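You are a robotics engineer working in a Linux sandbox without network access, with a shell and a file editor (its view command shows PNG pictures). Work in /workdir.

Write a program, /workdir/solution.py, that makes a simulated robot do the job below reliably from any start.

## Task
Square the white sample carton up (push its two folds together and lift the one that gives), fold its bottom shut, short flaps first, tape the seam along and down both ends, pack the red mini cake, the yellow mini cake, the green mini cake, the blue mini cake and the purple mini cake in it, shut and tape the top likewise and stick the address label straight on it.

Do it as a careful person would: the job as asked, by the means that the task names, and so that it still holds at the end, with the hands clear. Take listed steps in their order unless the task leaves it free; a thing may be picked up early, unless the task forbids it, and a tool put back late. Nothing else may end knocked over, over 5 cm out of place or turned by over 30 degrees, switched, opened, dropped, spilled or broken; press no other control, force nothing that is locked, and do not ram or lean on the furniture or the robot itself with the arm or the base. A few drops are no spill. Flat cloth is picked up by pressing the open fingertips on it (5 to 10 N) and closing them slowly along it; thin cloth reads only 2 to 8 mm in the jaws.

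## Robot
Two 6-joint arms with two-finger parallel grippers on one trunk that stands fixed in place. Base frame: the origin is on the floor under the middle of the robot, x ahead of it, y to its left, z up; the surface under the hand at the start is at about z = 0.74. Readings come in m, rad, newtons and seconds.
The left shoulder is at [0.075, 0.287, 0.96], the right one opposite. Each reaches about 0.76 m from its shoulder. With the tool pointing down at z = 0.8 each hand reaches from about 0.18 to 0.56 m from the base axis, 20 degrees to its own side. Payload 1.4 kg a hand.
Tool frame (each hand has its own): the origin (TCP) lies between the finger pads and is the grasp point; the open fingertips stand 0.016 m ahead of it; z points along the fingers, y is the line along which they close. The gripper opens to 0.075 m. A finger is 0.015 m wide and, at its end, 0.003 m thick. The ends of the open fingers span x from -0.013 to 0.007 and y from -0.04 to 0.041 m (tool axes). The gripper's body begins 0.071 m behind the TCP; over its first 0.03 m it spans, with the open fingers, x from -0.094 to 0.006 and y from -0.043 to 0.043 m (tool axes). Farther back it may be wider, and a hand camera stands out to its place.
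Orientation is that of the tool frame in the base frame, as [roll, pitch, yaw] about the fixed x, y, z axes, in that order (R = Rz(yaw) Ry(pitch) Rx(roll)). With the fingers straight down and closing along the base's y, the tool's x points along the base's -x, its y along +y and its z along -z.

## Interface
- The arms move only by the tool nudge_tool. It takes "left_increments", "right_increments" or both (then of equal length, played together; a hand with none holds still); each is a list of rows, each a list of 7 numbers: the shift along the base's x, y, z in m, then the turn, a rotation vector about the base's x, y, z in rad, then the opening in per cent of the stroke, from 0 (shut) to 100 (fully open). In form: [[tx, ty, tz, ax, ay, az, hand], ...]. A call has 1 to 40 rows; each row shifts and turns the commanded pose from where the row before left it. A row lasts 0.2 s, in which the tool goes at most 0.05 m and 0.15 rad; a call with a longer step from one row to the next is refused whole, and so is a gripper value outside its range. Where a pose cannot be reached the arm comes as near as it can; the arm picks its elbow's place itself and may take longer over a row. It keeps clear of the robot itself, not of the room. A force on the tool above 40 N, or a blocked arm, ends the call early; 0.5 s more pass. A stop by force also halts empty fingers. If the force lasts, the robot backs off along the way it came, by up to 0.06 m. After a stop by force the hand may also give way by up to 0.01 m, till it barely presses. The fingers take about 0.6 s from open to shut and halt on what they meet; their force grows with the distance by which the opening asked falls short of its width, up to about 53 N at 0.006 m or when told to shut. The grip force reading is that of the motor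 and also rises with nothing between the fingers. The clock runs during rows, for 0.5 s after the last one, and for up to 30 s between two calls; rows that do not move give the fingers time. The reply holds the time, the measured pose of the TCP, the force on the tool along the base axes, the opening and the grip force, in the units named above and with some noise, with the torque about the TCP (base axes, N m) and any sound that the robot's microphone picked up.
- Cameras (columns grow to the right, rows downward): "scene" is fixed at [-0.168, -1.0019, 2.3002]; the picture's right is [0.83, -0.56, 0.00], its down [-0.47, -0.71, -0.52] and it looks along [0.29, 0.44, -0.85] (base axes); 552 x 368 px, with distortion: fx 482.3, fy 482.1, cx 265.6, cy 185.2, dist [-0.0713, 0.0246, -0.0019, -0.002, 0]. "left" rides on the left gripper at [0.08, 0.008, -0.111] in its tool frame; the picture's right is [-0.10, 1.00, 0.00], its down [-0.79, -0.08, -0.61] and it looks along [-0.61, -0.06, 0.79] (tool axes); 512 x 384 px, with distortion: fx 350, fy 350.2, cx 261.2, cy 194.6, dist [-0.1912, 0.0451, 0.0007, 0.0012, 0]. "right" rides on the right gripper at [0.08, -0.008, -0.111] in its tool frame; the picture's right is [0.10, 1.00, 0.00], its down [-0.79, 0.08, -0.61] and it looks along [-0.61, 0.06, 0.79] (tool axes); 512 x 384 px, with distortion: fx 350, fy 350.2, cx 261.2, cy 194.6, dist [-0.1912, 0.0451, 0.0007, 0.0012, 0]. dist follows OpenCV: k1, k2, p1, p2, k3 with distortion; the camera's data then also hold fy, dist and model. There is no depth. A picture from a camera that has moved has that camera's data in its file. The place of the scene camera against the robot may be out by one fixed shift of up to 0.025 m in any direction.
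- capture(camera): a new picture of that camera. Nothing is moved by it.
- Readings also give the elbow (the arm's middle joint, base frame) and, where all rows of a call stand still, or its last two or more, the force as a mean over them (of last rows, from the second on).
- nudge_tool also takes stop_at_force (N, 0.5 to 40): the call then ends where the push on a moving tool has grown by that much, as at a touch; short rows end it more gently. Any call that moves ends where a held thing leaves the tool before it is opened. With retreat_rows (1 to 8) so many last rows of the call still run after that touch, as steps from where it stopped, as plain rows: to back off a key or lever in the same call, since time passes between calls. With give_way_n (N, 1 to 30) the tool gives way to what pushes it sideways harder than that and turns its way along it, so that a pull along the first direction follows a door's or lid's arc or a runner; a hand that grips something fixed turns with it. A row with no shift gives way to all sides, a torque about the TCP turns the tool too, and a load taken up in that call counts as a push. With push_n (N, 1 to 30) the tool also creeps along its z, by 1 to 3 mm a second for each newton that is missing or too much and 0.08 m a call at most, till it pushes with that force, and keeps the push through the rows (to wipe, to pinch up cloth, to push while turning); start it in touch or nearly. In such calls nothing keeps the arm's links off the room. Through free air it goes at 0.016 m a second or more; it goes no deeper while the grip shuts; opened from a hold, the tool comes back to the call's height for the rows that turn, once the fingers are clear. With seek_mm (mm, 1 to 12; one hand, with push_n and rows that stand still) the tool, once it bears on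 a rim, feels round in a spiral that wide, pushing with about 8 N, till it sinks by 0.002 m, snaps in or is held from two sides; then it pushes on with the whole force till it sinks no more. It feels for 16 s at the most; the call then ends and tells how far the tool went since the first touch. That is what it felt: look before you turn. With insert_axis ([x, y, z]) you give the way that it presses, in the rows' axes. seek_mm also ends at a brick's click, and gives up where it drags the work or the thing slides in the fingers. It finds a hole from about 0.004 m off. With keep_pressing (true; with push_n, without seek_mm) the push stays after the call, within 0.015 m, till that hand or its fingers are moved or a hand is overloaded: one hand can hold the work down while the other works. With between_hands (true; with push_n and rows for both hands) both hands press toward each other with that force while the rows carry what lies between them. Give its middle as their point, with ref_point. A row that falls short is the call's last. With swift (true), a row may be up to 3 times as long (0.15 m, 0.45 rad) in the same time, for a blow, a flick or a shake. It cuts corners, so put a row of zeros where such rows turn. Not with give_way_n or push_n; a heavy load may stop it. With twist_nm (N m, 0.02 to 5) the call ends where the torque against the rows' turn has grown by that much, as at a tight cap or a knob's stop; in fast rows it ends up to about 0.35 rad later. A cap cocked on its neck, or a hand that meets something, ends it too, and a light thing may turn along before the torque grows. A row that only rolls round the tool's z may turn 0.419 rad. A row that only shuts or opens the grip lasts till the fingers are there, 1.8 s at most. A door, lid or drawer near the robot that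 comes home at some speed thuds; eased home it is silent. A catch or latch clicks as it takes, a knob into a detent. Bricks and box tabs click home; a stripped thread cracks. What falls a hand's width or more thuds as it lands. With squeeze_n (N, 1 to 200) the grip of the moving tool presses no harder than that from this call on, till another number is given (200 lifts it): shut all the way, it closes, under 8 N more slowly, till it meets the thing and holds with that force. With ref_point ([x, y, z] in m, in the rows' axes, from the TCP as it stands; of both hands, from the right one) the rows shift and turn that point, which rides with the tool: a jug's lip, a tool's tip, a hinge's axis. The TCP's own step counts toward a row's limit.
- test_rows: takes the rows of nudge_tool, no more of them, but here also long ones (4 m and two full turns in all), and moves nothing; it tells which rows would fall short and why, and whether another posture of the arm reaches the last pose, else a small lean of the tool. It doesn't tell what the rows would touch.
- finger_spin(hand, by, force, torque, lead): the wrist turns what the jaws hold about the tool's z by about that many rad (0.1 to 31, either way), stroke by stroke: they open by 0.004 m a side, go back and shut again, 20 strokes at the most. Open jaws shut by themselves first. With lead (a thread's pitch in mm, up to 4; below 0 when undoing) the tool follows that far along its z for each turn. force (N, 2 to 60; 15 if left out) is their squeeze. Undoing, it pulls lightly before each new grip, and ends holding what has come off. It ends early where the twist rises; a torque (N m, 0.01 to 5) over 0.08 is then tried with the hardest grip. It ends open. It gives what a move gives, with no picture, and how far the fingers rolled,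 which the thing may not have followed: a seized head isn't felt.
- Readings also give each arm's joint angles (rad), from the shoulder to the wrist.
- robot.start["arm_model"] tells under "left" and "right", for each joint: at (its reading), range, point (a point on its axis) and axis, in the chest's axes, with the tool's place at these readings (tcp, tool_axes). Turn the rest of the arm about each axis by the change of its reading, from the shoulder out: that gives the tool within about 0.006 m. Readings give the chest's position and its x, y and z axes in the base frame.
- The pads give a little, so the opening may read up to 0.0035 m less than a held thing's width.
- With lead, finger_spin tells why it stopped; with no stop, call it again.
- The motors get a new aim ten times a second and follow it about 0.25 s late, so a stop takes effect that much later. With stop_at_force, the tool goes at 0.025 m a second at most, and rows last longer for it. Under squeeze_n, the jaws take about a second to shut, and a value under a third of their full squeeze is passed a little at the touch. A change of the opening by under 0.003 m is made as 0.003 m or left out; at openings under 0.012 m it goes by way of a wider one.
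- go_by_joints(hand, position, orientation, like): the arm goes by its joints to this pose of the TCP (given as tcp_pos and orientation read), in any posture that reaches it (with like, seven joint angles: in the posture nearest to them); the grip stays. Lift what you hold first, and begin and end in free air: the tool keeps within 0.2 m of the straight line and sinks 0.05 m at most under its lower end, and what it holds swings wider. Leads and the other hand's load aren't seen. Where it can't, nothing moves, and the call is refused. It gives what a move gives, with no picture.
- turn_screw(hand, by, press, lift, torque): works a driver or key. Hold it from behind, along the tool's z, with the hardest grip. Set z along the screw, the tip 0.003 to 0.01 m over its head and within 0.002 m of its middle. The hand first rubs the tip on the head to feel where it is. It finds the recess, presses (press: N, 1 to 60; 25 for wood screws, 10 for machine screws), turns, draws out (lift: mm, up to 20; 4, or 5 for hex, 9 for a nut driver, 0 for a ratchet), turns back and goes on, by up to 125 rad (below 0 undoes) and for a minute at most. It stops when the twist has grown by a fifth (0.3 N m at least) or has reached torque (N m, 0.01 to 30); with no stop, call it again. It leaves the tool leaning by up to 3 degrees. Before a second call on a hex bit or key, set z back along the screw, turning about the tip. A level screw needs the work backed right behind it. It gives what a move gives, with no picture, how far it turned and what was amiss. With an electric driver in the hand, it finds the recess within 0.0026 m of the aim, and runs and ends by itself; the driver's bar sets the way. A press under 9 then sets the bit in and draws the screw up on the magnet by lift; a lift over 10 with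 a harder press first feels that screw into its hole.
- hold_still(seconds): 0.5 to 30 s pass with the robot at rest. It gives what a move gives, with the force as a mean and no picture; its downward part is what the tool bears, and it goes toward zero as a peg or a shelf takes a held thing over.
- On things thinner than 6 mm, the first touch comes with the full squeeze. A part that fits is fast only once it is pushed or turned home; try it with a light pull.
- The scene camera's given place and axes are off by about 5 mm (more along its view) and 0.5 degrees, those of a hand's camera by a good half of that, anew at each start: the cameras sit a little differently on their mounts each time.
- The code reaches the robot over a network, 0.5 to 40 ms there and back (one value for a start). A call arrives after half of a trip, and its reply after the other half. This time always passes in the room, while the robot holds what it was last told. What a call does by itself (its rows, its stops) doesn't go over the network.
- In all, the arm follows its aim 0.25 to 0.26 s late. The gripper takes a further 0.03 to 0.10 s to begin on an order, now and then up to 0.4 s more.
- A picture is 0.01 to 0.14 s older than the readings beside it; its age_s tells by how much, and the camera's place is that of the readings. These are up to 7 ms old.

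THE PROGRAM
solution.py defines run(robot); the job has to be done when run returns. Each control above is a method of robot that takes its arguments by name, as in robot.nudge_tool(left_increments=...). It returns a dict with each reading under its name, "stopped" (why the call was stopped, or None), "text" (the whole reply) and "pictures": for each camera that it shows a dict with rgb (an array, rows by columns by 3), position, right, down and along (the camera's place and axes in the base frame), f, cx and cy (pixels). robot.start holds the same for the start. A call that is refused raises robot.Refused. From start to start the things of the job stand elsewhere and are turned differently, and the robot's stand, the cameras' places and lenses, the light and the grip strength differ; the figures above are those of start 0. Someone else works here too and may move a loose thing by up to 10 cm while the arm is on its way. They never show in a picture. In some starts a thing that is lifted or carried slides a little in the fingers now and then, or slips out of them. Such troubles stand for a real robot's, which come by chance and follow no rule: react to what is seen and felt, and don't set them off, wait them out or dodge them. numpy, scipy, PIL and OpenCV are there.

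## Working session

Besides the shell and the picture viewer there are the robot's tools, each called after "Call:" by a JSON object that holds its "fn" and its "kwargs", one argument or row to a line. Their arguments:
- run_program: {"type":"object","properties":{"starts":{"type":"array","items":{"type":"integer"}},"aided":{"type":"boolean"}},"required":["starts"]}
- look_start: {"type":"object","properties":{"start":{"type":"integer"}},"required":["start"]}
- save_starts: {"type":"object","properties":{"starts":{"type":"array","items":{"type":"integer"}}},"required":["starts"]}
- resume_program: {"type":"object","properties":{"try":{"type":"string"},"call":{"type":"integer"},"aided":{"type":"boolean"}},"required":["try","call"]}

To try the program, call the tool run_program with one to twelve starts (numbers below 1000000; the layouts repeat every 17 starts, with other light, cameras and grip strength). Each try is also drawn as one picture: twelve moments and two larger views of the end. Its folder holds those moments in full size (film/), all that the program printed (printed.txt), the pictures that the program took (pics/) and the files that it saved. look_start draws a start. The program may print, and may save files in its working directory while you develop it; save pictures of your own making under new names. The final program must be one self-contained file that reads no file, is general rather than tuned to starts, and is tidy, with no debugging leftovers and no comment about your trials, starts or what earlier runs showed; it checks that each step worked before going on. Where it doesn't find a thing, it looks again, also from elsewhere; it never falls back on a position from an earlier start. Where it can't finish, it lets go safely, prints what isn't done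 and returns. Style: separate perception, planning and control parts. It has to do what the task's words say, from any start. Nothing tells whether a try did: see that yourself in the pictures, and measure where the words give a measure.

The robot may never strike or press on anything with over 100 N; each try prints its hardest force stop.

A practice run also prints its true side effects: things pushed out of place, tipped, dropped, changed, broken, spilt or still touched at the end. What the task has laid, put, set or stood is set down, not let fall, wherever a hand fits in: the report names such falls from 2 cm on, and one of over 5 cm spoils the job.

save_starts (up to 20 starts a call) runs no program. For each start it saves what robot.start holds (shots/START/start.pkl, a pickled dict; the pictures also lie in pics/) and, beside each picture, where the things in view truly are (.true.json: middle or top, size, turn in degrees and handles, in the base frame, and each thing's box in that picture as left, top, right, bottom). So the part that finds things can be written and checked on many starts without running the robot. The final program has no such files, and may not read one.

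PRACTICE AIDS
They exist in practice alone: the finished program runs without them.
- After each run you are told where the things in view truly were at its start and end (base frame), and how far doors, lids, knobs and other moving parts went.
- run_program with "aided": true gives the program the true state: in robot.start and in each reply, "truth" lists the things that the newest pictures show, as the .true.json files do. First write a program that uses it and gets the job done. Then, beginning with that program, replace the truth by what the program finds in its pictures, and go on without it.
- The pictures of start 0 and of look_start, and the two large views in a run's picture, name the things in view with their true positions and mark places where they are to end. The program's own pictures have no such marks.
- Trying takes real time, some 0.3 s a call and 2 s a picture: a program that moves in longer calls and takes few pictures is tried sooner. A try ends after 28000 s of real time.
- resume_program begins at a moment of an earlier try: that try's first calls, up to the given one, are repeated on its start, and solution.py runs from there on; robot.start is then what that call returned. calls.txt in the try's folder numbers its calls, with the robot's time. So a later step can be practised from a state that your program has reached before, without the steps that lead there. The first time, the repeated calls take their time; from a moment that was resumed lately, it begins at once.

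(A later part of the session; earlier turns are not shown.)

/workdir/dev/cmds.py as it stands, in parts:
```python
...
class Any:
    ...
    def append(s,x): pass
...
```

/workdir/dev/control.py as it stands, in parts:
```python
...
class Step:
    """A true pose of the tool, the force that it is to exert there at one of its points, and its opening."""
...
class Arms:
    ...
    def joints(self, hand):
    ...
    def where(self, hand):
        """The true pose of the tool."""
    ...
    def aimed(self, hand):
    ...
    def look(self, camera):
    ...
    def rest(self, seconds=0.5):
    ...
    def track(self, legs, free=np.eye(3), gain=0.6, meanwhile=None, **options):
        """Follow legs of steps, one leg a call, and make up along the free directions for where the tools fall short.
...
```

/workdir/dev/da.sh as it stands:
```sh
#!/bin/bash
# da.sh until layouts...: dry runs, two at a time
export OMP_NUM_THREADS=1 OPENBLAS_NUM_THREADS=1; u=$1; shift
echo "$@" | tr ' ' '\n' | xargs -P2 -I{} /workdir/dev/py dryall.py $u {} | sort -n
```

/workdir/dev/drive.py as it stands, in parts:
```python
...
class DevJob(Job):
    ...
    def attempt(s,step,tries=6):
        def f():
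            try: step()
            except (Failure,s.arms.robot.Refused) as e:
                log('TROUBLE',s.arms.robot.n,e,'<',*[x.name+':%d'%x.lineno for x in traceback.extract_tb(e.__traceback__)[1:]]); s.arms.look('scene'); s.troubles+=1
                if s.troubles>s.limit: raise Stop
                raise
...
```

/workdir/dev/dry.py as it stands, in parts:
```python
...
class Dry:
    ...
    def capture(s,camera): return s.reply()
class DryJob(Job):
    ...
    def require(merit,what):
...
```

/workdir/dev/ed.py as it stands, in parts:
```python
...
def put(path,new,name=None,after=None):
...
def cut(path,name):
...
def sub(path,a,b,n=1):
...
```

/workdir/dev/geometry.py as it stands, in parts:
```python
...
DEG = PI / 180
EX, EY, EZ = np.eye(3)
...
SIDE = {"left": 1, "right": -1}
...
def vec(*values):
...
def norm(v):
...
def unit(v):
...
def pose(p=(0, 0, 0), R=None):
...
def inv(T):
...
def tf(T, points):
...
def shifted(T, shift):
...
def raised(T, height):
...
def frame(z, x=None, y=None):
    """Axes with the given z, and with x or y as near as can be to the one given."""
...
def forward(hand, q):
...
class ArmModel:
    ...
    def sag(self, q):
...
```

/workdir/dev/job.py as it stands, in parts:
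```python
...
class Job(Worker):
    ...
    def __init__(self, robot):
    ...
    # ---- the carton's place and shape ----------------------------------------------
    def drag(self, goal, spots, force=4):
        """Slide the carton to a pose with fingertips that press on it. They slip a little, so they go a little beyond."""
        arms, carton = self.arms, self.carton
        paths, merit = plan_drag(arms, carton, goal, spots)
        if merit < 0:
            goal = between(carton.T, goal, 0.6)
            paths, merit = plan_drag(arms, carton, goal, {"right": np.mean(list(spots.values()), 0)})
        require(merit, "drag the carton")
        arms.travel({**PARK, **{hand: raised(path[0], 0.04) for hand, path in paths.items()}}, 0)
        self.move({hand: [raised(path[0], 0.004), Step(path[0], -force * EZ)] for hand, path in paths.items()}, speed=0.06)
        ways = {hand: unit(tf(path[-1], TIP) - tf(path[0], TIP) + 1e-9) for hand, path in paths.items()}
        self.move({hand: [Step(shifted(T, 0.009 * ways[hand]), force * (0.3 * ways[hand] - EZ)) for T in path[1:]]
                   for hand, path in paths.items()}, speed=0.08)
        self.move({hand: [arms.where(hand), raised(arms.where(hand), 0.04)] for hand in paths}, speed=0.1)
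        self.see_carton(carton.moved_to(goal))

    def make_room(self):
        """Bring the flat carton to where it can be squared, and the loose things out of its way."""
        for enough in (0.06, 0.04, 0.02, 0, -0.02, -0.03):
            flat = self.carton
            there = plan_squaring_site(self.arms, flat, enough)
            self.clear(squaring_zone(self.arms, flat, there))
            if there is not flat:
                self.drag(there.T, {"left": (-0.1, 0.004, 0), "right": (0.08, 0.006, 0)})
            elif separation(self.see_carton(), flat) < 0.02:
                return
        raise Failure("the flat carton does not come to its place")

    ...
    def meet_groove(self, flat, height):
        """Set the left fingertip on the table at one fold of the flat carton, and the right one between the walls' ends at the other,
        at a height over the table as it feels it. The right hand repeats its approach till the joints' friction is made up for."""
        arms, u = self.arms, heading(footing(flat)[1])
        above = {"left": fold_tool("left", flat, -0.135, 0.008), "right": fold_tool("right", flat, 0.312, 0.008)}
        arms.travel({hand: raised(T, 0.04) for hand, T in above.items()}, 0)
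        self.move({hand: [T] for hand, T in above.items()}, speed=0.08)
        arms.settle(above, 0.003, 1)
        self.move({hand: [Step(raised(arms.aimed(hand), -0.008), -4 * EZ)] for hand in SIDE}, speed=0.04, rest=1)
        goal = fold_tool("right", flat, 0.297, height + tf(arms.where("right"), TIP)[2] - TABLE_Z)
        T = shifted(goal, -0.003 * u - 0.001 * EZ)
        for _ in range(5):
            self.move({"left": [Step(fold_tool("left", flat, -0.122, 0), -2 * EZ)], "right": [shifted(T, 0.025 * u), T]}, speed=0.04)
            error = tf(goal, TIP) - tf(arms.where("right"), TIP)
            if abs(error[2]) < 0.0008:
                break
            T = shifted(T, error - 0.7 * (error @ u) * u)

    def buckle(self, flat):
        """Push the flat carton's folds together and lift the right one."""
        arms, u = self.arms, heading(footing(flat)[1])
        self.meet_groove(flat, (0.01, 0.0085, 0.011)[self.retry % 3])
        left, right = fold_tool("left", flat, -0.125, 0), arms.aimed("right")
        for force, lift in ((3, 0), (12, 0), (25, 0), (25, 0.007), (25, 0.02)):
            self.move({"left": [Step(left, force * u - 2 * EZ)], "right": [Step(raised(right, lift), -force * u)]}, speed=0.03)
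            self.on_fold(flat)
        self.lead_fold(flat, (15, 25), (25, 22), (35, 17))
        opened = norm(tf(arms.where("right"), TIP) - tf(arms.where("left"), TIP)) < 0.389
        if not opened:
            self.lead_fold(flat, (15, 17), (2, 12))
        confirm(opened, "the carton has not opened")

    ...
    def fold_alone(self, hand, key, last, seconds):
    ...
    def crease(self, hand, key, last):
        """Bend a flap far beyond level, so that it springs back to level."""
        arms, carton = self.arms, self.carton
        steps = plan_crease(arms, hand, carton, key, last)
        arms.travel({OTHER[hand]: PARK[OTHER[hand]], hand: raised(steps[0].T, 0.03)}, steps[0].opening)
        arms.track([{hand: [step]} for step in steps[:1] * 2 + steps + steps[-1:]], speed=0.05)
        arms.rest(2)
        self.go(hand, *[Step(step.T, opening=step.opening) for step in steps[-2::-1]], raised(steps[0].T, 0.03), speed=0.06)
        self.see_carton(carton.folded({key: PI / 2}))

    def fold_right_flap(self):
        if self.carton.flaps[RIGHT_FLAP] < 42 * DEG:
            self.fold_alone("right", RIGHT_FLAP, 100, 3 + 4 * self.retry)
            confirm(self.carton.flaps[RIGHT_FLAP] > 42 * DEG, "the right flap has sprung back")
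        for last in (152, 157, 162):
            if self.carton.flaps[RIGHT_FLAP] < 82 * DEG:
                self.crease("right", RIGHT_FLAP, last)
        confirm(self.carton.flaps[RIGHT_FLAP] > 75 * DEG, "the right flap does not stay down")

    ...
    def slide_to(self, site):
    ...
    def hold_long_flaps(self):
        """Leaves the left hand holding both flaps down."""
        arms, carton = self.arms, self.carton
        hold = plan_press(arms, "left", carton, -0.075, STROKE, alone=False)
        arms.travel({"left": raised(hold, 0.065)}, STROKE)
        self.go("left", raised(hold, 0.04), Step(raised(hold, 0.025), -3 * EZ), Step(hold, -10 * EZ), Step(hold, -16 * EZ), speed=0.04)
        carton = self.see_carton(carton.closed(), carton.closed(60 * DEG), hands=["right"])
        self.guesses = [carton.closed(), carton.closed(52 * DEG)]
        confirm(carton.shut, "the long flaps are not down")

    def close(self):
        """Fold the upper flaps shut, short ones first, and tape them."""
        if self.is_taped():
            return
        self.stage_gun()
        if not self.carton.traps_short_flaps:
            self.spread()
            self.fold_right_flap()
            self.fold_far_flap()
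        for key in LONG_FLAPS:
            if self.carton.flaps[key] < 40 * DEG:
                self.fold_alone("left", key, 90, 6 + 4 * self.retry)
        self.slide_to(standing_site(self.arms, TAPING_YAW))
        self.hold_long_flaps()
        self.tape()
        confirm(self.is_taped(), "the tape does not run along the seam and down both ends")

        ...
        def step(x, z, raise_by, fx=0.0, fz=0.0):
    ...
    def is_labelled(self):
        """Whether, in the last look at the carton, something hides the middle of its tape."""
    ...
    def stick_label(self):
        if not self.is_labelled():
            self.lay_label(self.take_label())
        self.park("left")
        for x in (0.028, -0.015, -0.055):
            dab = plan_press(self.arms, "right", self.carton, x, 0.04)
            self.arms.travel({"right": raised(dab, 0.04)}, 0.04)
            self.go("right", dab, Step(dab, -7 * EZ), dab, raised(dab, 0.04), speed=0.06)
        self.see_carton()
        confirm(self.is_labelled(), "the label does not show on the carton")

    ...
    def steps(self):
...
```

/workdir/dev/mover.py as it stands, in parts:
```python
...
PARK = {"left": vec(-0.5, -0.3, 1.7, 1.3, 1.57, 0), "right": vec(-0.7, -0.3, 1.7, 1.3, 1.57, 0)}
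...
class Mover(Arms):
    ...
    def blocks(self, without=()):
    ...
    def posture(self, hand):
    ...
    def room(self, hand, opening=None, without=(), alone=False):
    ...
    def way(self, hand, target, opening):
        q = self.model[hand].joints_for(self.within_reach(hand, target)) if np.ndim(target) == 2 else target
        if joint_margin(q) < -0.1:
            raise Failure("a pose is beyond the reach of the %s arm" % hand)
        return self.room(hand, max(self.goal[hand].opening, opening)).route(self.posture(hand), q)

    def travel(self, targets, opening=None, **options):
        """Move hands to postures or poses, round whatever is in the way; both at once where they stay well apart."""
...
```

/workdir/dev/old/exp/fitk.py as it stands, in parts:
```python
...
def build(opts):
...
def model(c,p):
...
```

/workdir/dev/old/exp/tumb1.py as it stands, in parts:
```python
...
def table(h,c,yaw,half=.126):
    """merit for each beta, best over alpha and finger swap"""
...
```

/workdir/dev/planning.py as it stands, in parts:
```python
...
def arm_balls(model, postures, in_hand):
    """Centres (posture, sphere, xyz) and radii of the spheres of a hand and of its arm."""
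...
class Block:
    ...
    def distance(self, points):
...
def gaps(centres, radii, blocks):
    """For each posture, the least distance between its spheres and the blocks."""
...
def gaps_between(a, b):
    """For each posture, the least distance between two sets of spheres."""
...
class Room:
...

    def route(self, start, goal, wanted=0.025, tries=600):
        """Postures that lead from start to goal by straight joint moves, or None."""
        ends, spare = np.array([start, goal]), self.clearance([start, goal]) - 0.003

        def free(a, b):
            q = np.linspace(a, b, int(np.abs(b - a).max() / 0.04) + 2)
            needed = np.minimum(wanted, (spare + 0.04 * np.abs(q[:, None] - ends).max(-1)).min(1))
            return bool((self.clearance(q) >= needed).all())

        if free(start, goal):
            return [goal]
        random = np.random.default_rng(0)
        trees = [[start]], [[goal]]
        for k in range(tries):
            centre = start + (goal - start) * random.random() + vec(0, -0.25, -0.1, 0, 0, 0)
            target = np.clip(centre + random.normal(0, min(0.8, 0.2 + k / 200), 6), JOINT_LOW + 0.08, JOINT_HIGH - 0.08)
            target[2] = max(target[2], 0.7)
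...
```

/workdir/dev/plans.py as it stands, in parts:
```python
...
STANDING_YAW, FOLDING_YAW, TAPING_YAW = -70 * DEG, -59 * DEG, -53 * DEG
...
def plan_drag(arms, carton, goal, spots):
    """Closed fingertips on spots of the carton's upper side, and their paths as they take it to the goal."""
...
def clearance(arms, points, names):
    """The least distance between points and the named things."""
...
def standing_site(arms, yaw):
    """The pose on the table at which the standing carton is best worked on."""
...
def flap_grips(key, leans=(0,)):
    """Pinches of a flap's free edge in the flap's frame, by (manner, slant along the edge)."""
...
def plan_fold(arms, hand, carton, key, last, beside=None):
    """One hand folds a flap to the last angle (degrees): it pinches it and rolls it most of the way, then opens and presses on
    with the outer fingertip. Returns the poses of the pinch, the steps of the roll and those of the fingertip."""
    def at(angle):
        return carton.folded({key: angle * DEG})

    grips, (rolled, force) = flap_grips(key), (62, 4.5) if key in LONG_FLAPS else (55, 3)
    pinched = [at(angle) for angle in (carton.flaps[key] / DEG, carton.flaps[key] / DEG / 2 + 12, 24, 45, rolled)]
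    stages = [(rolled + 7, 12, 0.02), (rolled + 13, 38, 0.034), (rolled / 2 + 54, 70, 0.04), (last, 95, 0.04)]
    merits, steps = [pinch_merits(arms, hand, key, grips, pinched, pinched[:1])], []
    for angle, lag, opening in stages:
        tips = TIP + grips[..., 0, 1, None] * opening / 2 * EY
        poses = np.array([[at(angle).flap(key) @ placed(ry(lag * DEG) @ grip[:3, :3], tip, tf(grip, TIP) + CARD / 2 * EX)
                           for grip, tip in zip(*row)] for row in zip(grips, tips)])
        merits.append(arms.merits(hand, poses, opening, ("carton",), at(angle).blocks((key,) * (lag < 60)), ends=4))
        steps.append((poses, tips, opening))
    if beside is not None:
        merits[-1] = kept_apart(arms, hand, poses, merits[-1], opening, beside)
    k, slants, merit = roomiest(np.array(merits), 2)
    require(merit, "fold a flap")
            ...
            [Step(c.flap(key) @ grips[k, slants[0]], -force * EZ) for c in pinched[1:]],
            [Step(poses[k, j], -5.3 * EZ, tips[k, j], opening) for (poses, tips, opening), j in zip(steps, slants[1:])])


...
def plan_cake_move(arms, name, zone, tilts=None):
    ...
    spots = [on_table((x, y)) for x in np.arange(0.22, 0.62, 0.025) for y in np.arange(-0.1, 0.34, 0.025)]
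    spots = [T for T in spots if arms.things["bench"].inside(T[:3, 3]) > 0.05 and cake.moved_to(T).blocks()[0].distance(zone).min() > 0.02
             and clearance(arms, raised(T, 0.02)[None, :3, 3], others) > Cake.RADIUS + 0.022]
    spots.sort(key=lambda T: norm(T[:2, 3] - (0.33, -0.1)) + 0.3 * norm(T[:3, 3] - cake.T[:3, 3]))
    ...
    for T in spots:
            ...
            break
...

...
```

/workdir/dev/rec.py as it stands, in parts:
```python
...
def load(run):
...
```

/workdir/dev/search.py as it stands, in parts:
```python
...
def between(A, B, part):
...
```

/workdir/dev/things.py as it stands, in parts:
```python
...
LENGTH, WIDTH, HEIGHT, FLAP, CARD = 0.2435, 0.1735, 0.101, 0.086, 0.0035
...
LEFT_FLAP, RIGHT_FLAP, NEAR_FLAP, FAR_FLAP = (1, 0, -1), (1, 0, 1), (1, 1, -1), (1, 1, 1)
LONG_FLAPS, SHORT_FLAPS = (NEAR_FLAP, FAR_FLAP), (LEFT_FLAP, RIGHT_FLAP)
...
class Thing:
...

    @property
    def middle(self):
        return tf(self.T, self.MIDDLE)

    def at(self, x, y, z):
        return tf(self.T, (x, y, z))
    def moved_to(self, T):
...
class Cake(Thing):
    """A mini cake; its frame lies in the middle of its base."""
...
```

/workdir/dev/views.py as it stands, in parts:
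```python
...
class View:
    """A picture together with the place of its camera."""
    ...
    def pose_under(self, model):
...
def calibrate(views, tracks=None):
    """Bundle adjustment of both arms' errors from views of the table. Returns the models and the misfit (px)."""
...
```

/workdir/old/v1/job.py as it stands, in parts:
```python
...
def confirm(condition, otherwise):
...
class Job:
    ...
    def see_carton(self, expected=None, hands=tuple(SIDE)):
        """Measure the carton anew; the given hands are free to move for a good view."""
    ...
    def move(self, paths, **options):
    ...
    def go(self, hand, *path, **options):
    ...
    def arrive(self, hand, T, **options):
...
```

```bash
cd /workdir/dev; cat ed.py; cat > /tmp/e1.py <<'E'
from ed import *
# A: flat drag
put('job.py','''    def drag(self, goal, spots, force=4):
        """Slide the carton to a pose with fingertips that press on it. They slip a little, so they go a little beyond."""
        arms, carton = self.arms, self.carton
        for span in (1, 0.7):
            paths, merit = plan_drag(arms, carton, goal, {hand: vec(span, 1, 1) * spot for hand, spot in spots.items()})
            if merit > 0.03:
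                break
        if merit < 0:
            goal = between(carton.T, goal, 0.6)
            paths, merit = plan_drag(arms, carton, goal, {"right": np.mean(list(spots.values()), 0)})
        require(merit, "drag the carton")
        arms.travel({**PARK, **{hand: raised(path[0], 0.04) for hand, path in paths.items()}}, 0)
        self.move({hand: [raised(path[0], 0.004), Step(path[0], -force * EZ)] for hand, path in paths.items()}, speed=0.06)
        ways = {hand: unit(tf(path[-1], TIP) - tf(path[0], TIP) + 1e-9) for hand, path in paths.items()}
        self.move({hand: [Step(shifted(T, 0.009 * ways[hand]), force * (0.33 * ways[hand] - EZ)) for T in path[1:]]
                   for hand, path in paths.items()}, speed=0.08)
        self.move({hand: [arms.where(hand), raised(arms.where(hand), 0.04)] for hand in paths}, speed=0.1)
        self.see_carton(carton.moved_to(goal))
''')
sub('job.py','{"left": (-0.1, 0.004, 0), "right": (0.08, 0.006, 0)})','{"left": (-0.15, 0.004, 0), "right": (0.11, 0.004, 0)}, 7)')
# C: buckle heights
sub('job.py','(0.01, 0.0085, 0.011)','(0.0072, 0.0058, 0.0086)')
sub('job.py','T = shifted(T, error - 0.7 * (error @ u) * u)','T = shifted(T, 0.8 * error - 0.5 * (error @ u) * u)')
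# D: long flaps
sub('plans.py','''    grips, (rolled, force) = flap_grips(key), (62, 4.5) if key in LONG_FLAPS else (55, 3)
''','''    rolled, force, outward = (62, 4.2, 0.009) if key in LONG_FLAPS else (55, 3, 0)
    grips = raised(flap_grips(key), outward)
''')
sub('plans.py','''            [Step(poses[k, j], -5.3 * EZ, tips[k, j], opening) for (poses, tips, opening), j in zip(steps, slants[1:])])''',
'''            [Step(poses[k, j], -push * EZ, tips[k, j], opening) for (poses, tips, opening), j, push in zip(steps, slants[1:], pushes)])''')
sub('plans.py','''    grips = raised(flap_grips(key), outward)
''','''    grips, pushes = pose(outward * EZ) @ flap_grips(key), (5.3, 5.3, 6, 7) if key in LONG_FLAPS else (5.3,) * 4
''')
sub('job.py','''        for key in LONG_FLAPS:
            if self.carton.flaps[key] < 40 * DEG:
                self.fold_alone("left", key, 90, 6 + 4 * self.retry)
''','''        for seconds in (6, 8, 12):
            if np.ptp(self.carton.gap) > 0.061:
                self.fold_alone("left", min(LONG_FLAPS, key=self.carton.flaps.get), 90, seconds)
''')
put('things.py','''    @property
    def gap(self):
        """Where the free edges of the long flaps stand, across the seam."""
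        return [key[2] * (WIDTH / 2 - FLAP * np.sin(self.flaps[key])) for key in LONG_FLAPS]
''',after='gapes')
sub('job.py','''        arms.travel({"left": raised(hold, 0.065)}, STROKE)
        self.go("left", raised(hold, 0.04), Step(raised(hold, 0.025), -3 * EZ), Step(hold, -10 * EZ), Step(hold, -16 * EZ), speed=0.04)
''','''        astride = shifted(hold, np.mean(carton.gap) * carton.T[:3, 1])
        arms.travel({"left": raised(astride, 0.085)}, STROKE)
        self.arrive("left", raised(astride, 0.07), speed=0.06)
        self.go("left", raised(arms.aimed("left"), -0.025), Step(raised(hold, 0.025), -3 * EZ), Step(hold, -10 * EZ), Step(hold, -16 * EZ), speed=0.04)
''')
# E: crease
sub('job.py','''        arms.track([{hand: [step]} for step in steps[:1] * 2 + steps + steps[-1:]], speed=0.05)
        arms.rest(2)
        self.go(hand, *[Step(step.T, opening=step.opening) for step in steps[-2::-1]], raised(steps[0].T, 0.03), speed=0.06)
''','''        arms.track([{hand: [step]} for step in steps[:1] * 2 + steps + steps[-1:]], speed=0.05, squeeze_n=18)
        arms.rest(2)
        self.go(hand, *[Step(step.T, opening=step.opening) for step in steps[-2::-1]], raised(steps[0].T, 0.03), speed=0.06, squeeze_n=200)
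''')
sub('job.py','''        for last in (152, 157, 162):
            if self.carton.flaps[RIGHT_FLAP] < 82 * DEG:
''','''        for last, enough in ((152, 82), (158, 80), (162, 75)):
            if self.carton.flaps[RIGHT_FLAP] < enough * DEG:
''')
sub('job.py','confirm(self.carton.flaps[RIGHT_FLAP] > 75 * DEG,','confirm(self.carton.flaps[RIGHT_FLAP] > 71 * DEG,')
# cake spots
sub('plans.py','''cake.moved_to(T).blocks()[0].distance(zone).min() > 0.02
             and clearance(arms, raised(T, 0.02)[None, :3, 3], others) > Cake.RADIUS + 0.022]''','''cake.moved_to(T).blocks()[0].distance(zone).min() > 0.03
             and clearance(arms, T[:3, 3] + np.outer((0.02, 0.075), EZ), others) > Cake.RADIUS + 0.022]''')
# F: label
sub('job.py','''        if not self.is_labelled():
            self.lay_label''','''        self.see_carton()
        if not self.is_labelled():
            self.lay_label''')
# B, G: routes
sub('planning.py','''    def route(self, start, goal, wanted=0.025, tries=600):
        """Postures that lead from start to goal by straight joint moves, or None."""
        ends, spare = np.array([start, goal]), self.clearance([start, goal]) - 0.003

        def free(a, b):
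            q = np.linspace(a, b, int(np.abs(b - a).max() / 0.04) + 2)
            needed = np.minimum(wanted, (spare + 0.04 * np.abs(q[:, None] - ends).max(-1)).min(1))
            return bool((self.clearance(q) >= needed).all())
''','''    def route(self, start, goal, shunned):
        """Postures that lead from start to goal, if possible well wide of the shunned blocks and of the other arm; or None."""
        def own(postures):
            return arm_balls(self.model, postures, self.in_hand)

        rules = [(self.clearance, 0.025, 0.04), (lambda q: gaps_between(own(q), self.other), 0.05, 0.08)]
        rules += [(lambda q: gaps(*own(q), shunned), 0.05, 0.1)] * bool(shunned)
        return find_route(start, goal, rules, 80) or find_route(start, goal, rules[:1], 600)

    def find_route(start, goal, rules, tries):
        """Postures that lead from start to goal by straight joint moves, or None.
        Each rule has a measure of clearance, how much of it is wanted, and how fast (m/rad) it has to grow from the ends on."""
        ends = np.array([start, goal])
        spares = [measure(ends) - 0.003 for measure, _, _ in rules]

        def free(a, b):
            q = np.linspace(a, b, int(np.abs(b - a).max() / 0.04) + 2)
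            from_ends = np.abs(q[:, None] - ends).max(-1)
            return all((measure(q) >= np.minimum(wanted, (spare + growth * from_ends).min(1))).all()
                       for (measure, wanted, growth), spare in zip(rules, spares))
''')
s=open('planning.py').read(); i=s.index('    def find_route'); 
s=s[:i]+'\n'+''.join(l[4:] if l.startswith('    ') else l for l in s[i:].splitlines(True)); open('planning.py','w').write(s)
sub('mover.py','''        return self.room(hand, max(self.goal[hand].opening, opening)).route(self.posture(hand), q)''',
'''        shunned = self.blocks(set(self.things) - {"carton"})
        return self.room(hand, max(self.goal[hand].opening, opening)).route(self.posture(hand), q, shunned)''')
E
./py /tmp/e1.py; tail -50 planning.py | head -24; cat dry.py dryall.py; cat geometry.py | head -30
```

```text
"""dev helper: replace whole functions/methods by name"""
import re
def put(path,new,name=None,after=None):
    s=open(path).read(); new=new.strip('\n')+'\n'
    ind=re.match(r' *',new)[0]; own=re.search(r'(?:def|class) (\w+)',new)[1]
    def span(n):
        m=re.search(r'^%s(?:def|class) %s\b'%(ind,n),s,re.M); assert m,n
        e=re.compile(r'\n\n+(?= {0,%d}\S)|\n*\Z'%len(ind)).search(s,m.end()); return m.start(),e.start()+1
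    if after: a=b=span(after)[1]; new=('\n' if ind else '\n\n')+new
    else: a,b=span(name or own)
    open(path,'w').write(s[:a]+new+s[b:])
def cut(path,name):
    s=open(path).read(); m=re.search(r'^( *)(?:def|class) %s\b'%name,s,re.M)
    e=re.compile(r'\n\n+(?= {0,%d}\S)|\n*\Z'%len(m[1])).search(s,m.end()); open(path,'w').write(s[:m.start()]+s[e.end():])
def sub(path,a,b,n=1):
    s=open(path).read(); assert s.count(a)>=1 and (n==0 or s.count(a)==n),(s.count(a),a); open(path,'w').write(s.replace(a,b))
    def route(self, start, goal, shunned):
        """Postures that lead from start to goal, if possible well wide of the shunned blocks and of the other arm; or None."""
        def own(postures):
            return arm_balls(self.model, postures, self.in_hand)

        rules = [(self.clearance, 0.025, 0.04), (lambda q: gaps_between(own(q), self.other), 0.05, 0.08)]
        rules += [(lambda q: gaps(*own(q), shunned), 0.05, 0.1)] * bool(shunned)
        return find_route(start, goal, rules, 80) or find_route(start, goal, rules[:1], 600)


def find_route(start, goal, rules, tries):
    """Postures that lead from start to goal by straight joint moves, or None.
    Each rule has a measure of clearance, how much of it is wanted, and how fast (m/rad) it has to grow from the ends on."""
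    ends = np.array([start, goal])
    spares = [measure(ends) - 0.003 for measure, _, _ in rules]

    def free(a, b):
        q = np.linspace(a, b, int(np.abs(b - a).max() / 0.04) + 2)
        from_ends = np.abs(q[:, None] - ends).max(-1)
        return all((measure(q) >= np.minimum(wanted, (spare + growth * from_ends).min(1))).all()
                   for (measure, wanted, growth), spare in zip(rules, spares))

    if free(start, goal):
        return [goal]
"""dry run of the job against an ideal robot and world: python dry.py LAYOUT|CHECKPOINT [until] [noise]"""
from drive import *
import drive, lab
class Dry:
    class Refused(Exception): pass
    def __init__(s,start):
        s.r={k:v for k,v in start.items() if k!='truth'}; s.r['pictures']=pickle.load(open('/workdir/shots/3/start.pkl','rb'))['pictures']; s.start=s.r; s.t=0; s.n=0
        s.T={h:forward(h,np.delete(s.r[h+'_joint angles'],2)) for h in SIDE}; s.truth={}; s.cakes=[]; s.all_cakes={}
    def reply(s):
        r=dict(s.r); r['stopped']=None; r['text']=''; r['time']=s.t; s.n+=1
        for h in SIDE:
            r[h+'_joint angles']=np.insert(inverse(h,s.T[h]),2,0); r[h+'_tcp_pos']=s.T[h][:3,3]; r[h+'_orientation']=Rotation.from_matrix(s.T[h][:3,:3]).as_euler('xyz')
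        return r
    def nudge_tool(s,**k):
        n=0
        for h in SIDE:
            for row in k.get(h+'_increments',[]):
                assert norm(row[:3])<=.05 and norm(row[3:6])<=.15, row
                s.T[h]=moved(s.T[h],np.array(row[:6]))
            n=max(n,len(k.get(h+'_increments',[])))
        s.t+=n*.2+.5; return s.reply()
    def go_by_joints(s,hand,position,orientation,like=None):
        s.T[hand]=pose(position,Rotation.from_euler('xyz',orientation).as_matrix()); s.t+=2; return s.reply()
    def hold_still(s,seconds): s.t+=seconds; return s.reply()
    def capture(s,camera): return s.reply()
class DryJob(Job):
    noise=0
    def jitter(s,c):
        return c.moved_to(turned(shifted(c.T,np.r_[s.rnd.normal(0,s.noise*.01,2),0]),rz(s.rnd.normal(0,s.noise*3*DEG)),c.T[:3,3]))
    def look(s,hands,on_wood=None): s.arms.rest(); s.pics+=len(hands); return []
    def is_taped(s):
        if s.carton.shut:
            s.view_from(["right"], s.carton.at(END, 0, 0.02), 0.33, s.carton.T[:3, :3] @ vec(-0.75, 0.3, -0.6))
            J.require(unit(tf(s.arms.aimed('right'),(.08,0,-.111))-s.carton.at(END,0,TOP))@s.carton.T[:3,0]-.3,'wall view')
        return False
    def is_labelled(s): return False
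def dry(what,until=None,noise=0.,seed=0,verbose=True):
    os.makedirs('/workdir/tmp/dry',exist_ok=True); os.chdir('/workdir/tmp/dry')
    W.find_carton=lambda guesses,ev: guesses[0] if sys._getframe(2).f_code.co_name in('make_room','slide_to','hold_long_flaps','pack') else job.jitter(guesses[0])
    W.find=lambda t,*a,**k:t; W.likeness=W.stays=J.share=lambda *a:1; W.find_moved=lambda *a:{}; J.holds=lambda *a:True
    J.confirm=W.confirm=lambda *a: None
    low=[]
    def require(merit,what):
        if merit<float(os.environ.get("LOW",.1)): low.append('%s %.2f'%(what,merit))
    import search, plans
    J.require=W.require=search.require=plans.require=require
    Arms.where=lambda s,h: s.aimed(h) if h in s.goal else s.model[h].true_pose(s.joints(h))
    Arms.width=lambda s,h: .022 if h in job.loads and job.loads[h][0]=='gun' else .05
    if isinstance(what,str):
        d=Dry(pickle.load(open(what,'rb'))['reading']); job=DryJob(d); load_checkpoint(job,d,what); d.T=dict(job.arms.aim)
    else:
        d=Dry(pickle.load(open('/workdir/shots/3/start.pkl','rb'))); job=DryJob(d); job.things.update(what); job.stage=1; job.arms.swing({h:[PARK[h]] for h in SIDE})
    job.noise,job.rnd,job.pics=noise,np.random.default_rng(seed),0; out=[]
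    for name,(_,f) in list(zip(NAMES+['home'],job.steps()+[(0,job.return_gun)]))[job.stage:NAMES.index(until)+1 if until else None]:
        t,c=d.t,time.time(); del low[:]
        try: f()
        except Exception as e:
            if verbose: traceback.print_exc()
            out.append('%s FAILED %r %s %s'%(name,e,low,[x.name for x in traceback.extract_tb(e.__traceback__)[1:]])); print(out[-1]) if verbose else 0; break
        if low: out.append('%s: %s'%(name,'; '.join(low)))
        if verbose: print('%-9s %4.0fs cpu %.1f %s'%(name,d.t-t,time.time()-c,'; '.join(low)),flush=True)
    return job,out,d.t
def layout(k): return pickle.load(open('/workdir/tmp/lay_%d.pkl'%(k%17),'rb'))
if __name__=='__main__':
    a=sys.argv[1:]+[None]*3
    job,_,t=dry(layout(int(a[0])) if a[0].isdigit() else a[0],a[1] if a[1]!='-' else None,float(a[2] or 0)); print('total %.0f s, %d pictures'%(t,job.pics))
"""python dryall.py [until] [layouts...]: dry runs on the recorded surveys"""
from dry import *
if __name__=='__main__':
    until=sys.argv[1] if sys.argv[1]!='-' else None
    for k in list(map(int,sys.argv[2:])) or range(17):
        L=layout(k); g=L['gun']; p,y=footing(L['carton'])
        job,out,t=dry(L,until,float(os.environ.get('NOISE',0)),k+int(os.environ.get('SEED',0)),False)
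        print(k,'gun',tf(g.T,g.MIDDLE)[:2].round(2),round(azimuth(g.T[:3,0])/DEG),'carton',p.round(2),round(y/DEG),'%.0fs'%t,' | '.join(out),flush=True)
import contextlib
import copy
import functools
import itertools
import re

import cv2
import numpy as np
from scipy.optimize import least_squares
from scipy.sparse import coo_matrix
from scipy.sparse.csgraph import connected_components
from scipy.spatial.transform import Rotation

# =====================================================================================
# Geometry and arm kinematics
# =====================================================================================
PI = np.pi
DEG = PI / 180
EX, EY, EZ = np.eye(3)
TABLE_Z = 0.74
SIDE = {"left": 1, "right": -1}
OTHER = {"left": "right", "right": "left"}


class Failure(Exception):
    """A step did not work."""


def vec(*values):
    return np.array(values, float)
```

```bash
cd /workdir/dev; cat > build.py <<'E'
"""python build.py [out]: join the parts into one file and list unused names"""
import re, sys, ast
PARTS='geometry views control planning things finders search mover plans worker job'.split()
head=open('/workdir/dev/head.txt').read()
texts=[re.sub(r'\Afrom \w+ import \*\n+','',open('/workdir/dev/%s.py'%p).read()).strip('\n') for p in PARTS]
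s=head+'\n\n\n'.join(texts)+'\n'
open(sys.argv[1] if sys.argv[1:] else '/workdir/tmp/final.py','w').write(s)
tree=ast.parse(s); names=set()
for n in ast.walk(tree):
    if isinstance(n,(ast.FunctionDef,ast.ClassDef)): names.add(n.name)
    elif isinstance(n,ast.Name) and isinstance(n.ctx,ast.Store): names.add(n.id)
    elif isinstance(n,ast.Attribute) and isinstance(n.ctx,ast.Store): names.add(n.attr)
    elif isinstance(n,ast.alias): names.add(n.asname or n.name)
print('unused:',[n for n in sorted(names) if len(re.findall(r'\b%s\b'%n,s))<2])
for f in ast.walk(tree):
    if isinstance(f,ast.FunctionDef):
        loads={n.id for n in ast.walk(f) if isinstance(n,ast.Name) and isinstance(n.ctx,ast.Load)}
        idle=({n.id for n in ast.walk(f) if isinstance(n,ast.Name) and isinstance(n.ctx,ast.Store)}|{a.arg for a in f.args.args})-loads-{'_','self','cls'}
        if idle: print('idle in',f.name,idle)
top=[n.name for n in tree.body if isinstance(n,(ast.FunctionDef,ast.ClassDef))]
print('twice:',{n for n in top if top.count(n)>1},'lines',s.count('\n'),'longest',max(map(len,s.split('\n'))))
E
cat > head.txt <<'E'
"""Square a flat carton up, tape its bottom, pack five mini cakes in it, tape its top and stick the address label on it.

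The hands' cameras first look over the table. These views calibrate the arms and show where the things lie. From then on every
step is planned for the state that was last seen, carried out, and checked by a new look; after a trouble it is taken up again.
"""
E
./py build.py; cat views.py; sed -n 30,240p geometry.py | grep -v '^$' | grep "^def \|^[A-Z_]* =" | tr '\n' ' '
```

```text
unused: ['at_height', 'least_squares', 'pushing']
twice: set() lines 2758 longest 156
from geometry import *


# =====================================================================================
# Perception: pictures and self-calibration
# =====================================================================================
class View:
    """A picture together with the place of its camera."""

    def __init__(self, picture, hand=None, joints=None, model=None):
        self.rgb = picture["rgb"]
        self.K = np.array([[picture["f"], 0, picture["cx"]], [0, picture.get("fy", picture["f"]), picture["cy"]], [0, 0, 1]])
        self.dist = np.array(picture.get("dist", np.zeros(5)), float)
        self.hand, self.joints = hand, joints
        self.T = pose(picture["position"], frame(picture["along"], x=picture["right"]))
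        if hand:
            self.in_tool = inv(forward(hand, joints)) @ self.T
            self.sag = model.sag(joints)
            self.T = self.pose_under(model)

    def pose_under(self, model):
        return model.true_pose(self.joints, self.sag) @ self.in_tool @ model.mount

    @property
    def eye(self):
        return self.T[:3, 3]

    def project(self, points):
        """Pixels of points; those behind or far beside the camera land outside the picture."""
        c = tf(inv(self.T), points)
        depth = np.maximum(c[..., 2], 1e-6)
        x, y = c[..., 0] / depth, c[..., 1] / depth
        r2 = x * x + y * y
        k1, k2, p1, p2, _ = self.dist
        k = 1 + k1 * r2 + k2 * r2 * r2
        uv = np.stack([self.K[0, 0] * (x * k + 2 * p1 * x * y + p2 * (r2 + 2 * x * x)) + self.K[0, 2],
                       self.K[1, 1] * (y * k + p1 * (r2 + 2 * y * y) + 2 * p2 * x * y) + self.K[1, 2]], -1)
        return np.where((r2 > 2)[..., None], -1000.0, uv)

    def shows(self, uv, border=3):
        height, width = self.rgb.shape[:2]
        return (uv[..., 0] > border) & (uv[..., 0] < width - 1 - border) & (uv[..., 1] > border) & (uv[..., 1] < height - 1 - border)

    def directions(self, uv):
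        """Undistorted image-plane coordinates of pixels."""
        return cv2.undistortPointsIter(np.asarray(uv, float).reshape(-1, 1, 2), self.K, self.dist, None, None,
                                       (3, 20, 1e-6)).reshape(-1, 2)

    def rays(self, uv):
        xy = self.directions(uv)
        return np.c_[xy, np.ones(len(xy))] @ self.T[:3, :3].T

    def at_height(self, uv, z):
        rays = self.rays(uv)
        return self.eye + rays * ((z - self.eye[2]) / rays[:, 2])[:, None]

    def sample(self, image, uv):
        """Image values at pixels given as an array of shape (rows, columns, 2)."""
        uv = uv.astype(np.float32)
        return cv2.remap(image, uv[..., 0], uv[..., 1], cv2.INTER_LINEAR)

    def not_dark(self):
        """Pixels well clear of the black gripper and of the picture's border."""
        value = cv2.blur(self.rgb.max(2), (3, 3))
        mask = np.pad((value > 0.45 * np.percentile(value, 80))[1:-1, 1:-1], 1)
        return cv2.erode(mask.astype(np.uint8), np.ones((9, 9), np.uint8))


def plane_grid(T, x_range, y_range, step):
    """Points of a rectangle in the xy plane of pose T; rows run along x, columns along y."""
    X, Y = np.meshgrid(np.arange(*x_range, step), np.arange(*y_range, step), indexing="ij")
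    return tf(T, np.stack([X, Y, 0 * X], -1))


def table_features(view):
    """Specks and grain of the table top, found in the picture as it would look from straight above."""
    grid = plane_grid(pose((0, 0, TABLE_Z + 0.005)), (0.15, 0.9), (-0.85, 0.45), 0.001)
    uv = view.project(grid)
    near = np.linalg.norm(grid - view.eye, axis=-1) < min(0.68, 2.1 * (view.eye[2] - TABLE_Z))
    weight = ((view.sample(view.not_dark().astype(np.float32), uv) > 0.99) & near).astype(np.float32)
    grey = view.sample(np.log(cv2.cvtColor(view.rgb, cv2.COLOR_RGB2GRAY).astype(np.float32) + 10), uv)

    def smooth(sigma):
        return cv2.GaussianBlur(grey * weight, (0, 0), sigma) / (cv2.GaussianBlur(weight, (0, 0), sigma) + 1e-6)

    texture = (128 + 110 * np.tanh((smooth(1) - smooth(8)) * weight / 0.08)).astype(np.uint8)
    sift = cv2.SIFT_create(contrastThreshold=0.02, edgeThreshold=8)
    found = sift.detect(texture, cv2.erode(weight.astype(np.uint8), np.ones((9, 9), np.uint8)))
    spots = sorted({(round(k.pt[0], 2), round(k.pt[1], 2)) for k in found if k.size < 12})
    if len(spots) < 20:
        return None
    keys, descriptors = sift.compute(texture, [cv2.KeyPoint(x, y, 7, 0) for x, y in spots])
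    points = grid[0, 0] + 0.001 * np.array([(k.pt[1], k.pt[0], 0) for k in keys])
    pixels = view.project(points)
    colour = view.sample(cv2.blur(view.rgb, (7, 7)).astype(np.float32), pixels[:, None])[:, 0] + 1
    return dict(points=points.astype(np.float32), xy=view.directions(pixels), descriptors=descriptors,
                warmth=np.log(colour[:, 0] / colour[:, 2]))


def match_features(a, b):
    """Index pairs of the features that two views share."""
    cost = (a["descriptors"] ** 2).sum(1)[:, None] + (b["descriptors"] ** 2).sum(1) - 2 * a["descriptors"] @ b["descriptors"].T
    for k in (0, 1):
        cost[np.abs(a["points"][:, k, None] - b["points"][:, k]) > 0.08] = 1e9
    i, j = np.arange(len(cost)), cost.argmin(1)
    best, mutual = cost[i, j], cost.argmin(0)[j] == i
    cost[i, j] = 1e9
    keep = mutual & (best < 0.64 * cost.min(1)) & (best < 1e8)
    i, j = i[keep], j[keep]
    if len(i) >= 10:
        _, inliers = cv2.findHomography(a["points"][i, :2] * 1000, b["points"][j, :2] * 1000, cv2.RANSAC, 4.0)
        if inliers is not None and inliers.sum() >= 10:
            return i[inliers.ravel() > 0], j[inliers.ravel() > 0]
    return i[:0], j[:0]


def feature_tracks(views):
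    """Observations (view, point, direction) of points seen more than once, their rough places, and which are wood."""
    features = {k: f for k, f in enumerate(map(table_features, views)) if f}
    offsets = dict(zip(features, np.cumsum([0] + [len(f["xy"]) for f in features.values()])))
    links = [np.stack([offsets[a] + i, offsets[b] + j]) for a in features for b in features if a < b
             for i, j in [match_features(features[a], features[b])]]
    links = np.concatenate(links, 1)
    seen_in = np.concatenate([np.full(len(f["xy"]), k) for k, f in features.items()])
    xy, places, warmth = (np.concatenate([f[name] for f in features.values()]) for name in ("xy", "points", "warmth"))
    _, label = connected_components(coo_matrix((np.ones(links.shape[1]), links), shape=(len(xy),) * 2), directed=False)
    count, view_count = np.bincount(label), np.bincount(np.unique(label * 100 + seen_in) // 100)
    keep = (count[label] >= 2) & (view_count[label] == count[label])
    seen_in, xy, places, warmth = seen_in[keep], xy[keep], places[keep], warmth[keep]
    point = np.unique(label[keep], return_inverse=True)[1]
    wood = np.zeros(len(point))
    for hand in SIDE:
        own = np.array([v.hand == hand for v in views])[seen_in]
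        if own.sum() < 200:
            raise Failure("the %s camera shows too little of the table" % hand)
        low, high = np.percentile(warmth[own], (3, 90))
        wood[own] = np.abs(warmth[own] - np.median(warmth[own & (warmth > (low + high) / 2)])) < 0.12
    count = np.bincount(point)
    places = np.stack([np.bincount(point, places[:, k]) / count for k in range(3)], 1)
    return seen_in, point, xy, places, np.bincount(point, wood) / count > 0.7


def skew(v):
    zero = 0 * v[:, 0]
    return np.array([[zero, -v[:, 2], v[:, 1]], [v[:, 2], zero, -v[:, 0]], [-v[:, 1], v[:, 0], zero]]).transpose(2, 0, 1)


def summed(index, values, size):
    total = np.zeros(size + values.shape[1:])
    np.add.at(total, index, values)
    return total


def calibrate(views, tracks=None):
    """Bundle adjustment of both arms' errors from views of the table. Returns the models and the misfit (px)."""
    seen_in, point, xy, places, wood = tracks or feature_tracks(views)
    n, m = len(views), len(places)
    spread = np.tile(ArmModel.SPREAD, 2)
    slack = np.tile(np.r_[[0.0003] * 3, [0.0012] * 3], n)

    def models_of(errors):
        return {hand: ArmModel(hand, errors[18 * k:18 * k + 18]) for k, hand in enumerate(SIDE)}

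    def cameras(errors):
        models = models_of(errors)
        return [v.pose_under(models[v.hand]) for v in views]

    def tool_offsets(errors):
        models = models_of(errors)
        return np.concatenate([models[v.hand].true_pose(v.joints, v.sag)[:3, 3] - forward(v.hand, v.joints)[:3, 3]
                               for v in views]) / 0.012

    errors, play = np.zeros(36), np.zeros(6 * n)
    for step in range(18):
        ideal, offsets = cameras(errors), tool_offsets(errors)
        if step % 6 == 0:
            nearby = [errors + e for e in np.eye(36) * 1e-5]
            by_error = np.array([np.concatenate([difference(A, B) for A, B in zip(ideal, cameras(e))]) for e in nearby]).T / 1e-5
            by_all = np.c_[by_error, np.eye(6 * n)]
            by_offset = np.c_[np.array([tool_offsets(e) - offsets for e in nearby]).T / 1e-5, np.zeros((3 * n, 6 * n))]
        T = np.array([moved(A, d) for A, d in zip(ideal, play.reshape(n, 6))])[seen_in]
        ray = places[point] - T[:, :3, 3]
        local = np.einsum("nji,nj->ni", T[:, :3, :3], ray)
        residual = (local[:, :2] / local[:, 2:] - xy) * 350
        by_point = np.zeros((len(ray), 2, 3))
        by_point[:, 0, 0] = by_point[:, 1, 1] = 350 / local[:, 2]
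        by_point[:, :, 2] = -350 * local[:, :2] / local[:, 2:] ** 2
        by_point = by_point @ T[:, :3, :3].transpose(0, 2, 1)
        J = np.concatenate([-by_point, by_point @ skew(ray), by_point, residual[:, :, None]], 2)
        misfit = np.linalg.norm(residual, axis=1)
        N = J.transpose(0, 2, 1) @ J / (0.8 ** 2 * (1 + (misfit / max(0.6, 20 * 0.6 ** step)) ** 2))[:, None, None]
        per_view, per_point = summed(seen_in, N[:, :6], (n,)), summed(point, N[:, 6:9], (m,))
        height = places[:, 2] - TABLE_Z
        flatness = np.where(wood, 1 / (0.001 ** 2 * (1 + (height / max(0.0015, 0.03 * 0.65 ** step)) ** 2)), 1 / 0.03 ** 2)
        per_point[:, 2, 8] += flatness
        per_point[:, 2, 9] += flatness * height
        V = np.linalg.inv(per_point[:, :, 6:9] + 100 * np.eye(3))
        W = summed((seen_in, point), N[:, :6, 6:9], (n, m)).transpose(0, 2, 1, 3).reshape(6 * n, m, 3)
        Y = np.einsum("anj,njk->ank", W, V).reshape(6 * n, -1)
        A = -Y @ W.reshape(6 * n, -1).T
        for k in range(n):
            A[6 * k:6 * k + 6, 6 * k:6 * k + 6] += per_view[k, :, :6]
        gradient = per_view[:, :, 9].ravel() - Y @ per_point[:, :, 9].ravel()
        prior = 1 / np.r_[spread, slack] ** 2
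        change = -np.linalg.solve(by_all.T @ A @ by_all + by_offset.T @ by_offset + np.diag(prior),
                                  by_all.T @ gradient + by_offset.T @ offsets + prior * np.r_[errors, play])
        errors, play = errors + change[:36], play + change[36:]
        places = places - np.einsum("njk,nk->nj", V, per_point[:, :, 9] + np.einsum("anj,a->nj", W, by_all @ change))
    models = models_of(errors)
    for view, d in zip(views, play.reshape(n, 6)):
        view.T = moved(view.pose_under(models[view.hand]), d)
    return models, float(np.median(misfit))
def norm(v): def unit(v): def wrap(angle, period=2 * PI): def heading(angle): def azimuth(v): def rx(a): def ry(a): def rz(a): def expm(v): def logm(R): def cross(a, b): def pose(p=(0, 0, 0), R=None): def inv(T): def tf(T, points): def shifted(T, shift): def raised(T, height): def drawn_back(T, distance): def turned(T, R, about): def frame(z, x=None, y=None): def placed(R, point, at): def difference(A, B): def moved(T, d): JOINT_LOW = vec(-2.583, -1.535, 0.035, -1.535, 0.035, -2.059) JOINT_HIGH = vec(3.019, 2.059, 3.054, 1.535, 3.106, 2.059) ELBOW_STRAIGHT = np.arctan2(0.06, 0.245) TOOL_AXES = np.array([[0, 0, 1.0], [0, 1, 0], [-1, 0, 0]]) WRIST_TO_TCP = vec(0.044, 0, 0.1663) FINGERS_DOWN = np.diag([-1.0, 1, -1]) def arm_base(hand): def chain(hand, q): def forward(hand, q): def inverse(hand, T): def joint_margin(q): def wrist_reach(postures): 
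```

```bash
cd /workdir/dev; time LOW=.02 NOISE=.6 ./da.sh - $(seq 0 16) | cut -c1-260
```

```text
0 gun [ 0.4  -0.65] 4 carton [ 0.36 -0.23] -110 958s 
1 gun [ 0.61 -0.53] -3 carton [ 0.53 -0.15] -87 1007s 
2 gun [ 0.57 -0.62] 36 carton [ 0.43 -0.16] -62 960s bottom: wall view -0.03
3 gun [ 0.46 -0.62] 13 carton [ 0.37 -0.21] -87 966s bottom: wall view 0.01
4 gun [ 0.47 -0.61] 8 carton [ 0.48 -0.23] -90 1010s bottom: fold a flap 0.01
5 gun [ 0.6  -0.64] -17 carton [ 0.55 -0.24] -110 1012s 
6 gun [ 0.36 -0.56] 5 carton [ 0.38 -0.14] -96 971s 
7 gun [ 0.59 -0.58] 13 carton [ 0.46 -0.19] -88 1031s 
8 gun [ 0.37 -0.71] -4 carton [ 0.4  -0.33] -112 985s 
9 gun [ 0.49 -0.68] 4 carton [ 0.41 -0.23] -82 946s bottom: fold a flap 0.02; wall view 0.00
10 gun [ 0.47 -0.68] 41 carton [ 0.43 -0.29] -46 970s 
11 gun [ 0.51 -0.68] 17 carton [ 0.56 -0.27] -116 1000s 
12 gun [ 0.44 -0.74] 6 carton [ 0.45 -0.32] -94 997s 
13 gun [ 0.56 -0.57] 4 carton [ 0.47 -0.19] -48 986s bottom: wall view 0.02
14 gun [ 0.61 -0.47] 11 carton [ 0.5  -0.12] -71 1001s bottom: fold a flap 0.02
15 gun [ 0.51 -0.54] 1 carton [ 0.31 -0.2 ] -96 934s 
16 gun [ 0.52 -0.68] -1 carton [ 0.49 -0.29] -87 1004s bottom: wall view 0.00
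real	5m12.241s
user	9m44.850s
sys	0m4.757s
```

```bash
cd /workdir/dev; cat > /tmp/e2.py <<'E'
from ed import *
cut('views.py','at_height'); cut('control.py','pushing'); cut('control.py','force')
sub('geometry.py','from scipy.optimize import least_squares\n','')
import re
s=open('geometry.py').read(); m=re.search(r'def turned\(.*?\n\n\n',s,re.S); open('lab.py','a').write(m[0]); cut('geometry.py','turned')
sub('views.py','def calibrate(views, tracks=None):','def calibrate(views):'); sub('views.py','= tracks or feature_tracks','= feature_tracks')
sub('views.py','''def __init__(self, picture, hand=None, joints=None, model=None):''','''def __init__(self, picture, hand, joints, model):''')
sub('views.py','''        self.hand, self.joints = hand, joints
        self.T = pose(picture["position"], frame(picture["along"], x=picture["right"]))
        if hand:
            self.in_tool = inv(forward(hand, joints)) @ self.T
            self.sag = model.sag(joints)
            self.T = self.pose_under(model)
''','''        self.hand, self.joints, self.sag = hand, joints, model.sag(joints)
        self.in_tool = inv(forward(hand, joints)) @ pose(picture["position"], frame(picture["along"], x=picture["right"]))
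        self.T = self.pose_under(model)
''')
put('control.py','''    def look(self, hand):
        return View(self.robot.capture(camera=hand)["pictures"][hand], hand, self.joints(hand), self.model[hand])
''')
sub('drive.py',"s.arms.look('scene')","s.arms.robot.capture(camera='scene')")
sub('job.py','''        self.slide_to(standing_site(self.arms, TAPING_YAW))
''','''        confirm(np.ptp(self.carton.gap) < 0.069, "the long flaps have sprung back")
        self.slide_to(standing_site(self.arms, TAPING_YAW))
''')
E
./py /tmp/e2.py; ./py build.py; cat > jumps.py <<'E'
"""python jumps.py RUN_S...: things that moved with no hand near"""
from drive import *
from rec import load, rundir
for run in sys.argv[1:]:
    last={}; cakes=[]; path=[]
    for n,name,kw,r in load(run):
        if 'left_tcp_pos' in r: path.append((n,np.array([r[h+'_tcp_pos'] for h in SIDE])))
        for t in r.get('truth',[]):
            p=np.array(t['centre']); k=t['name']
            if k=='mini cake':
                c=[j for j in last if j.startswith('cake') and last[j][0]<n]; j=min(c,key=lambda j:norm(last[j][1]-p),default=None)
                k=j if j and (norm(last[j][1]-p)<.02 or sum(x.startswith('cake') for x in last)==5) else 'cake%d'%len(last)
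            elif k not in('red tape gun','white sample carton','label feeder'): continue
            if k in last and norm(last[k][1]-p)>.015:
                d=min(np.linalg.norm(P-q,axis=1).min() for m,P in path if m>=last[k][0]-1 for q in (p,last[k][1]))
                if d>{'red tape gun':.12,'white sample carton':.25}.get(k,.05) or n<53: print(run,k,last[k][0],n,last[k][1],p-last[k][1],'hand %.2f'%d)
            last[k]=(n,p)
E
./py jumps.py $(ls -d ../runs/06[789]_* | sed -E 's/.*\/0([0-9]+)_start/\1_/') 2>&1 | tail -40
```

```text
unused: []
twice: set() lines 2733 longest 156
Traceback (most recent call last):
  File "/workdir/dev/jumps.py", line 9, in <module>
    p=np.array(t['centre']); k=t['name']
               ~^^^^^^^^^^
KeyError: 'centre'
```

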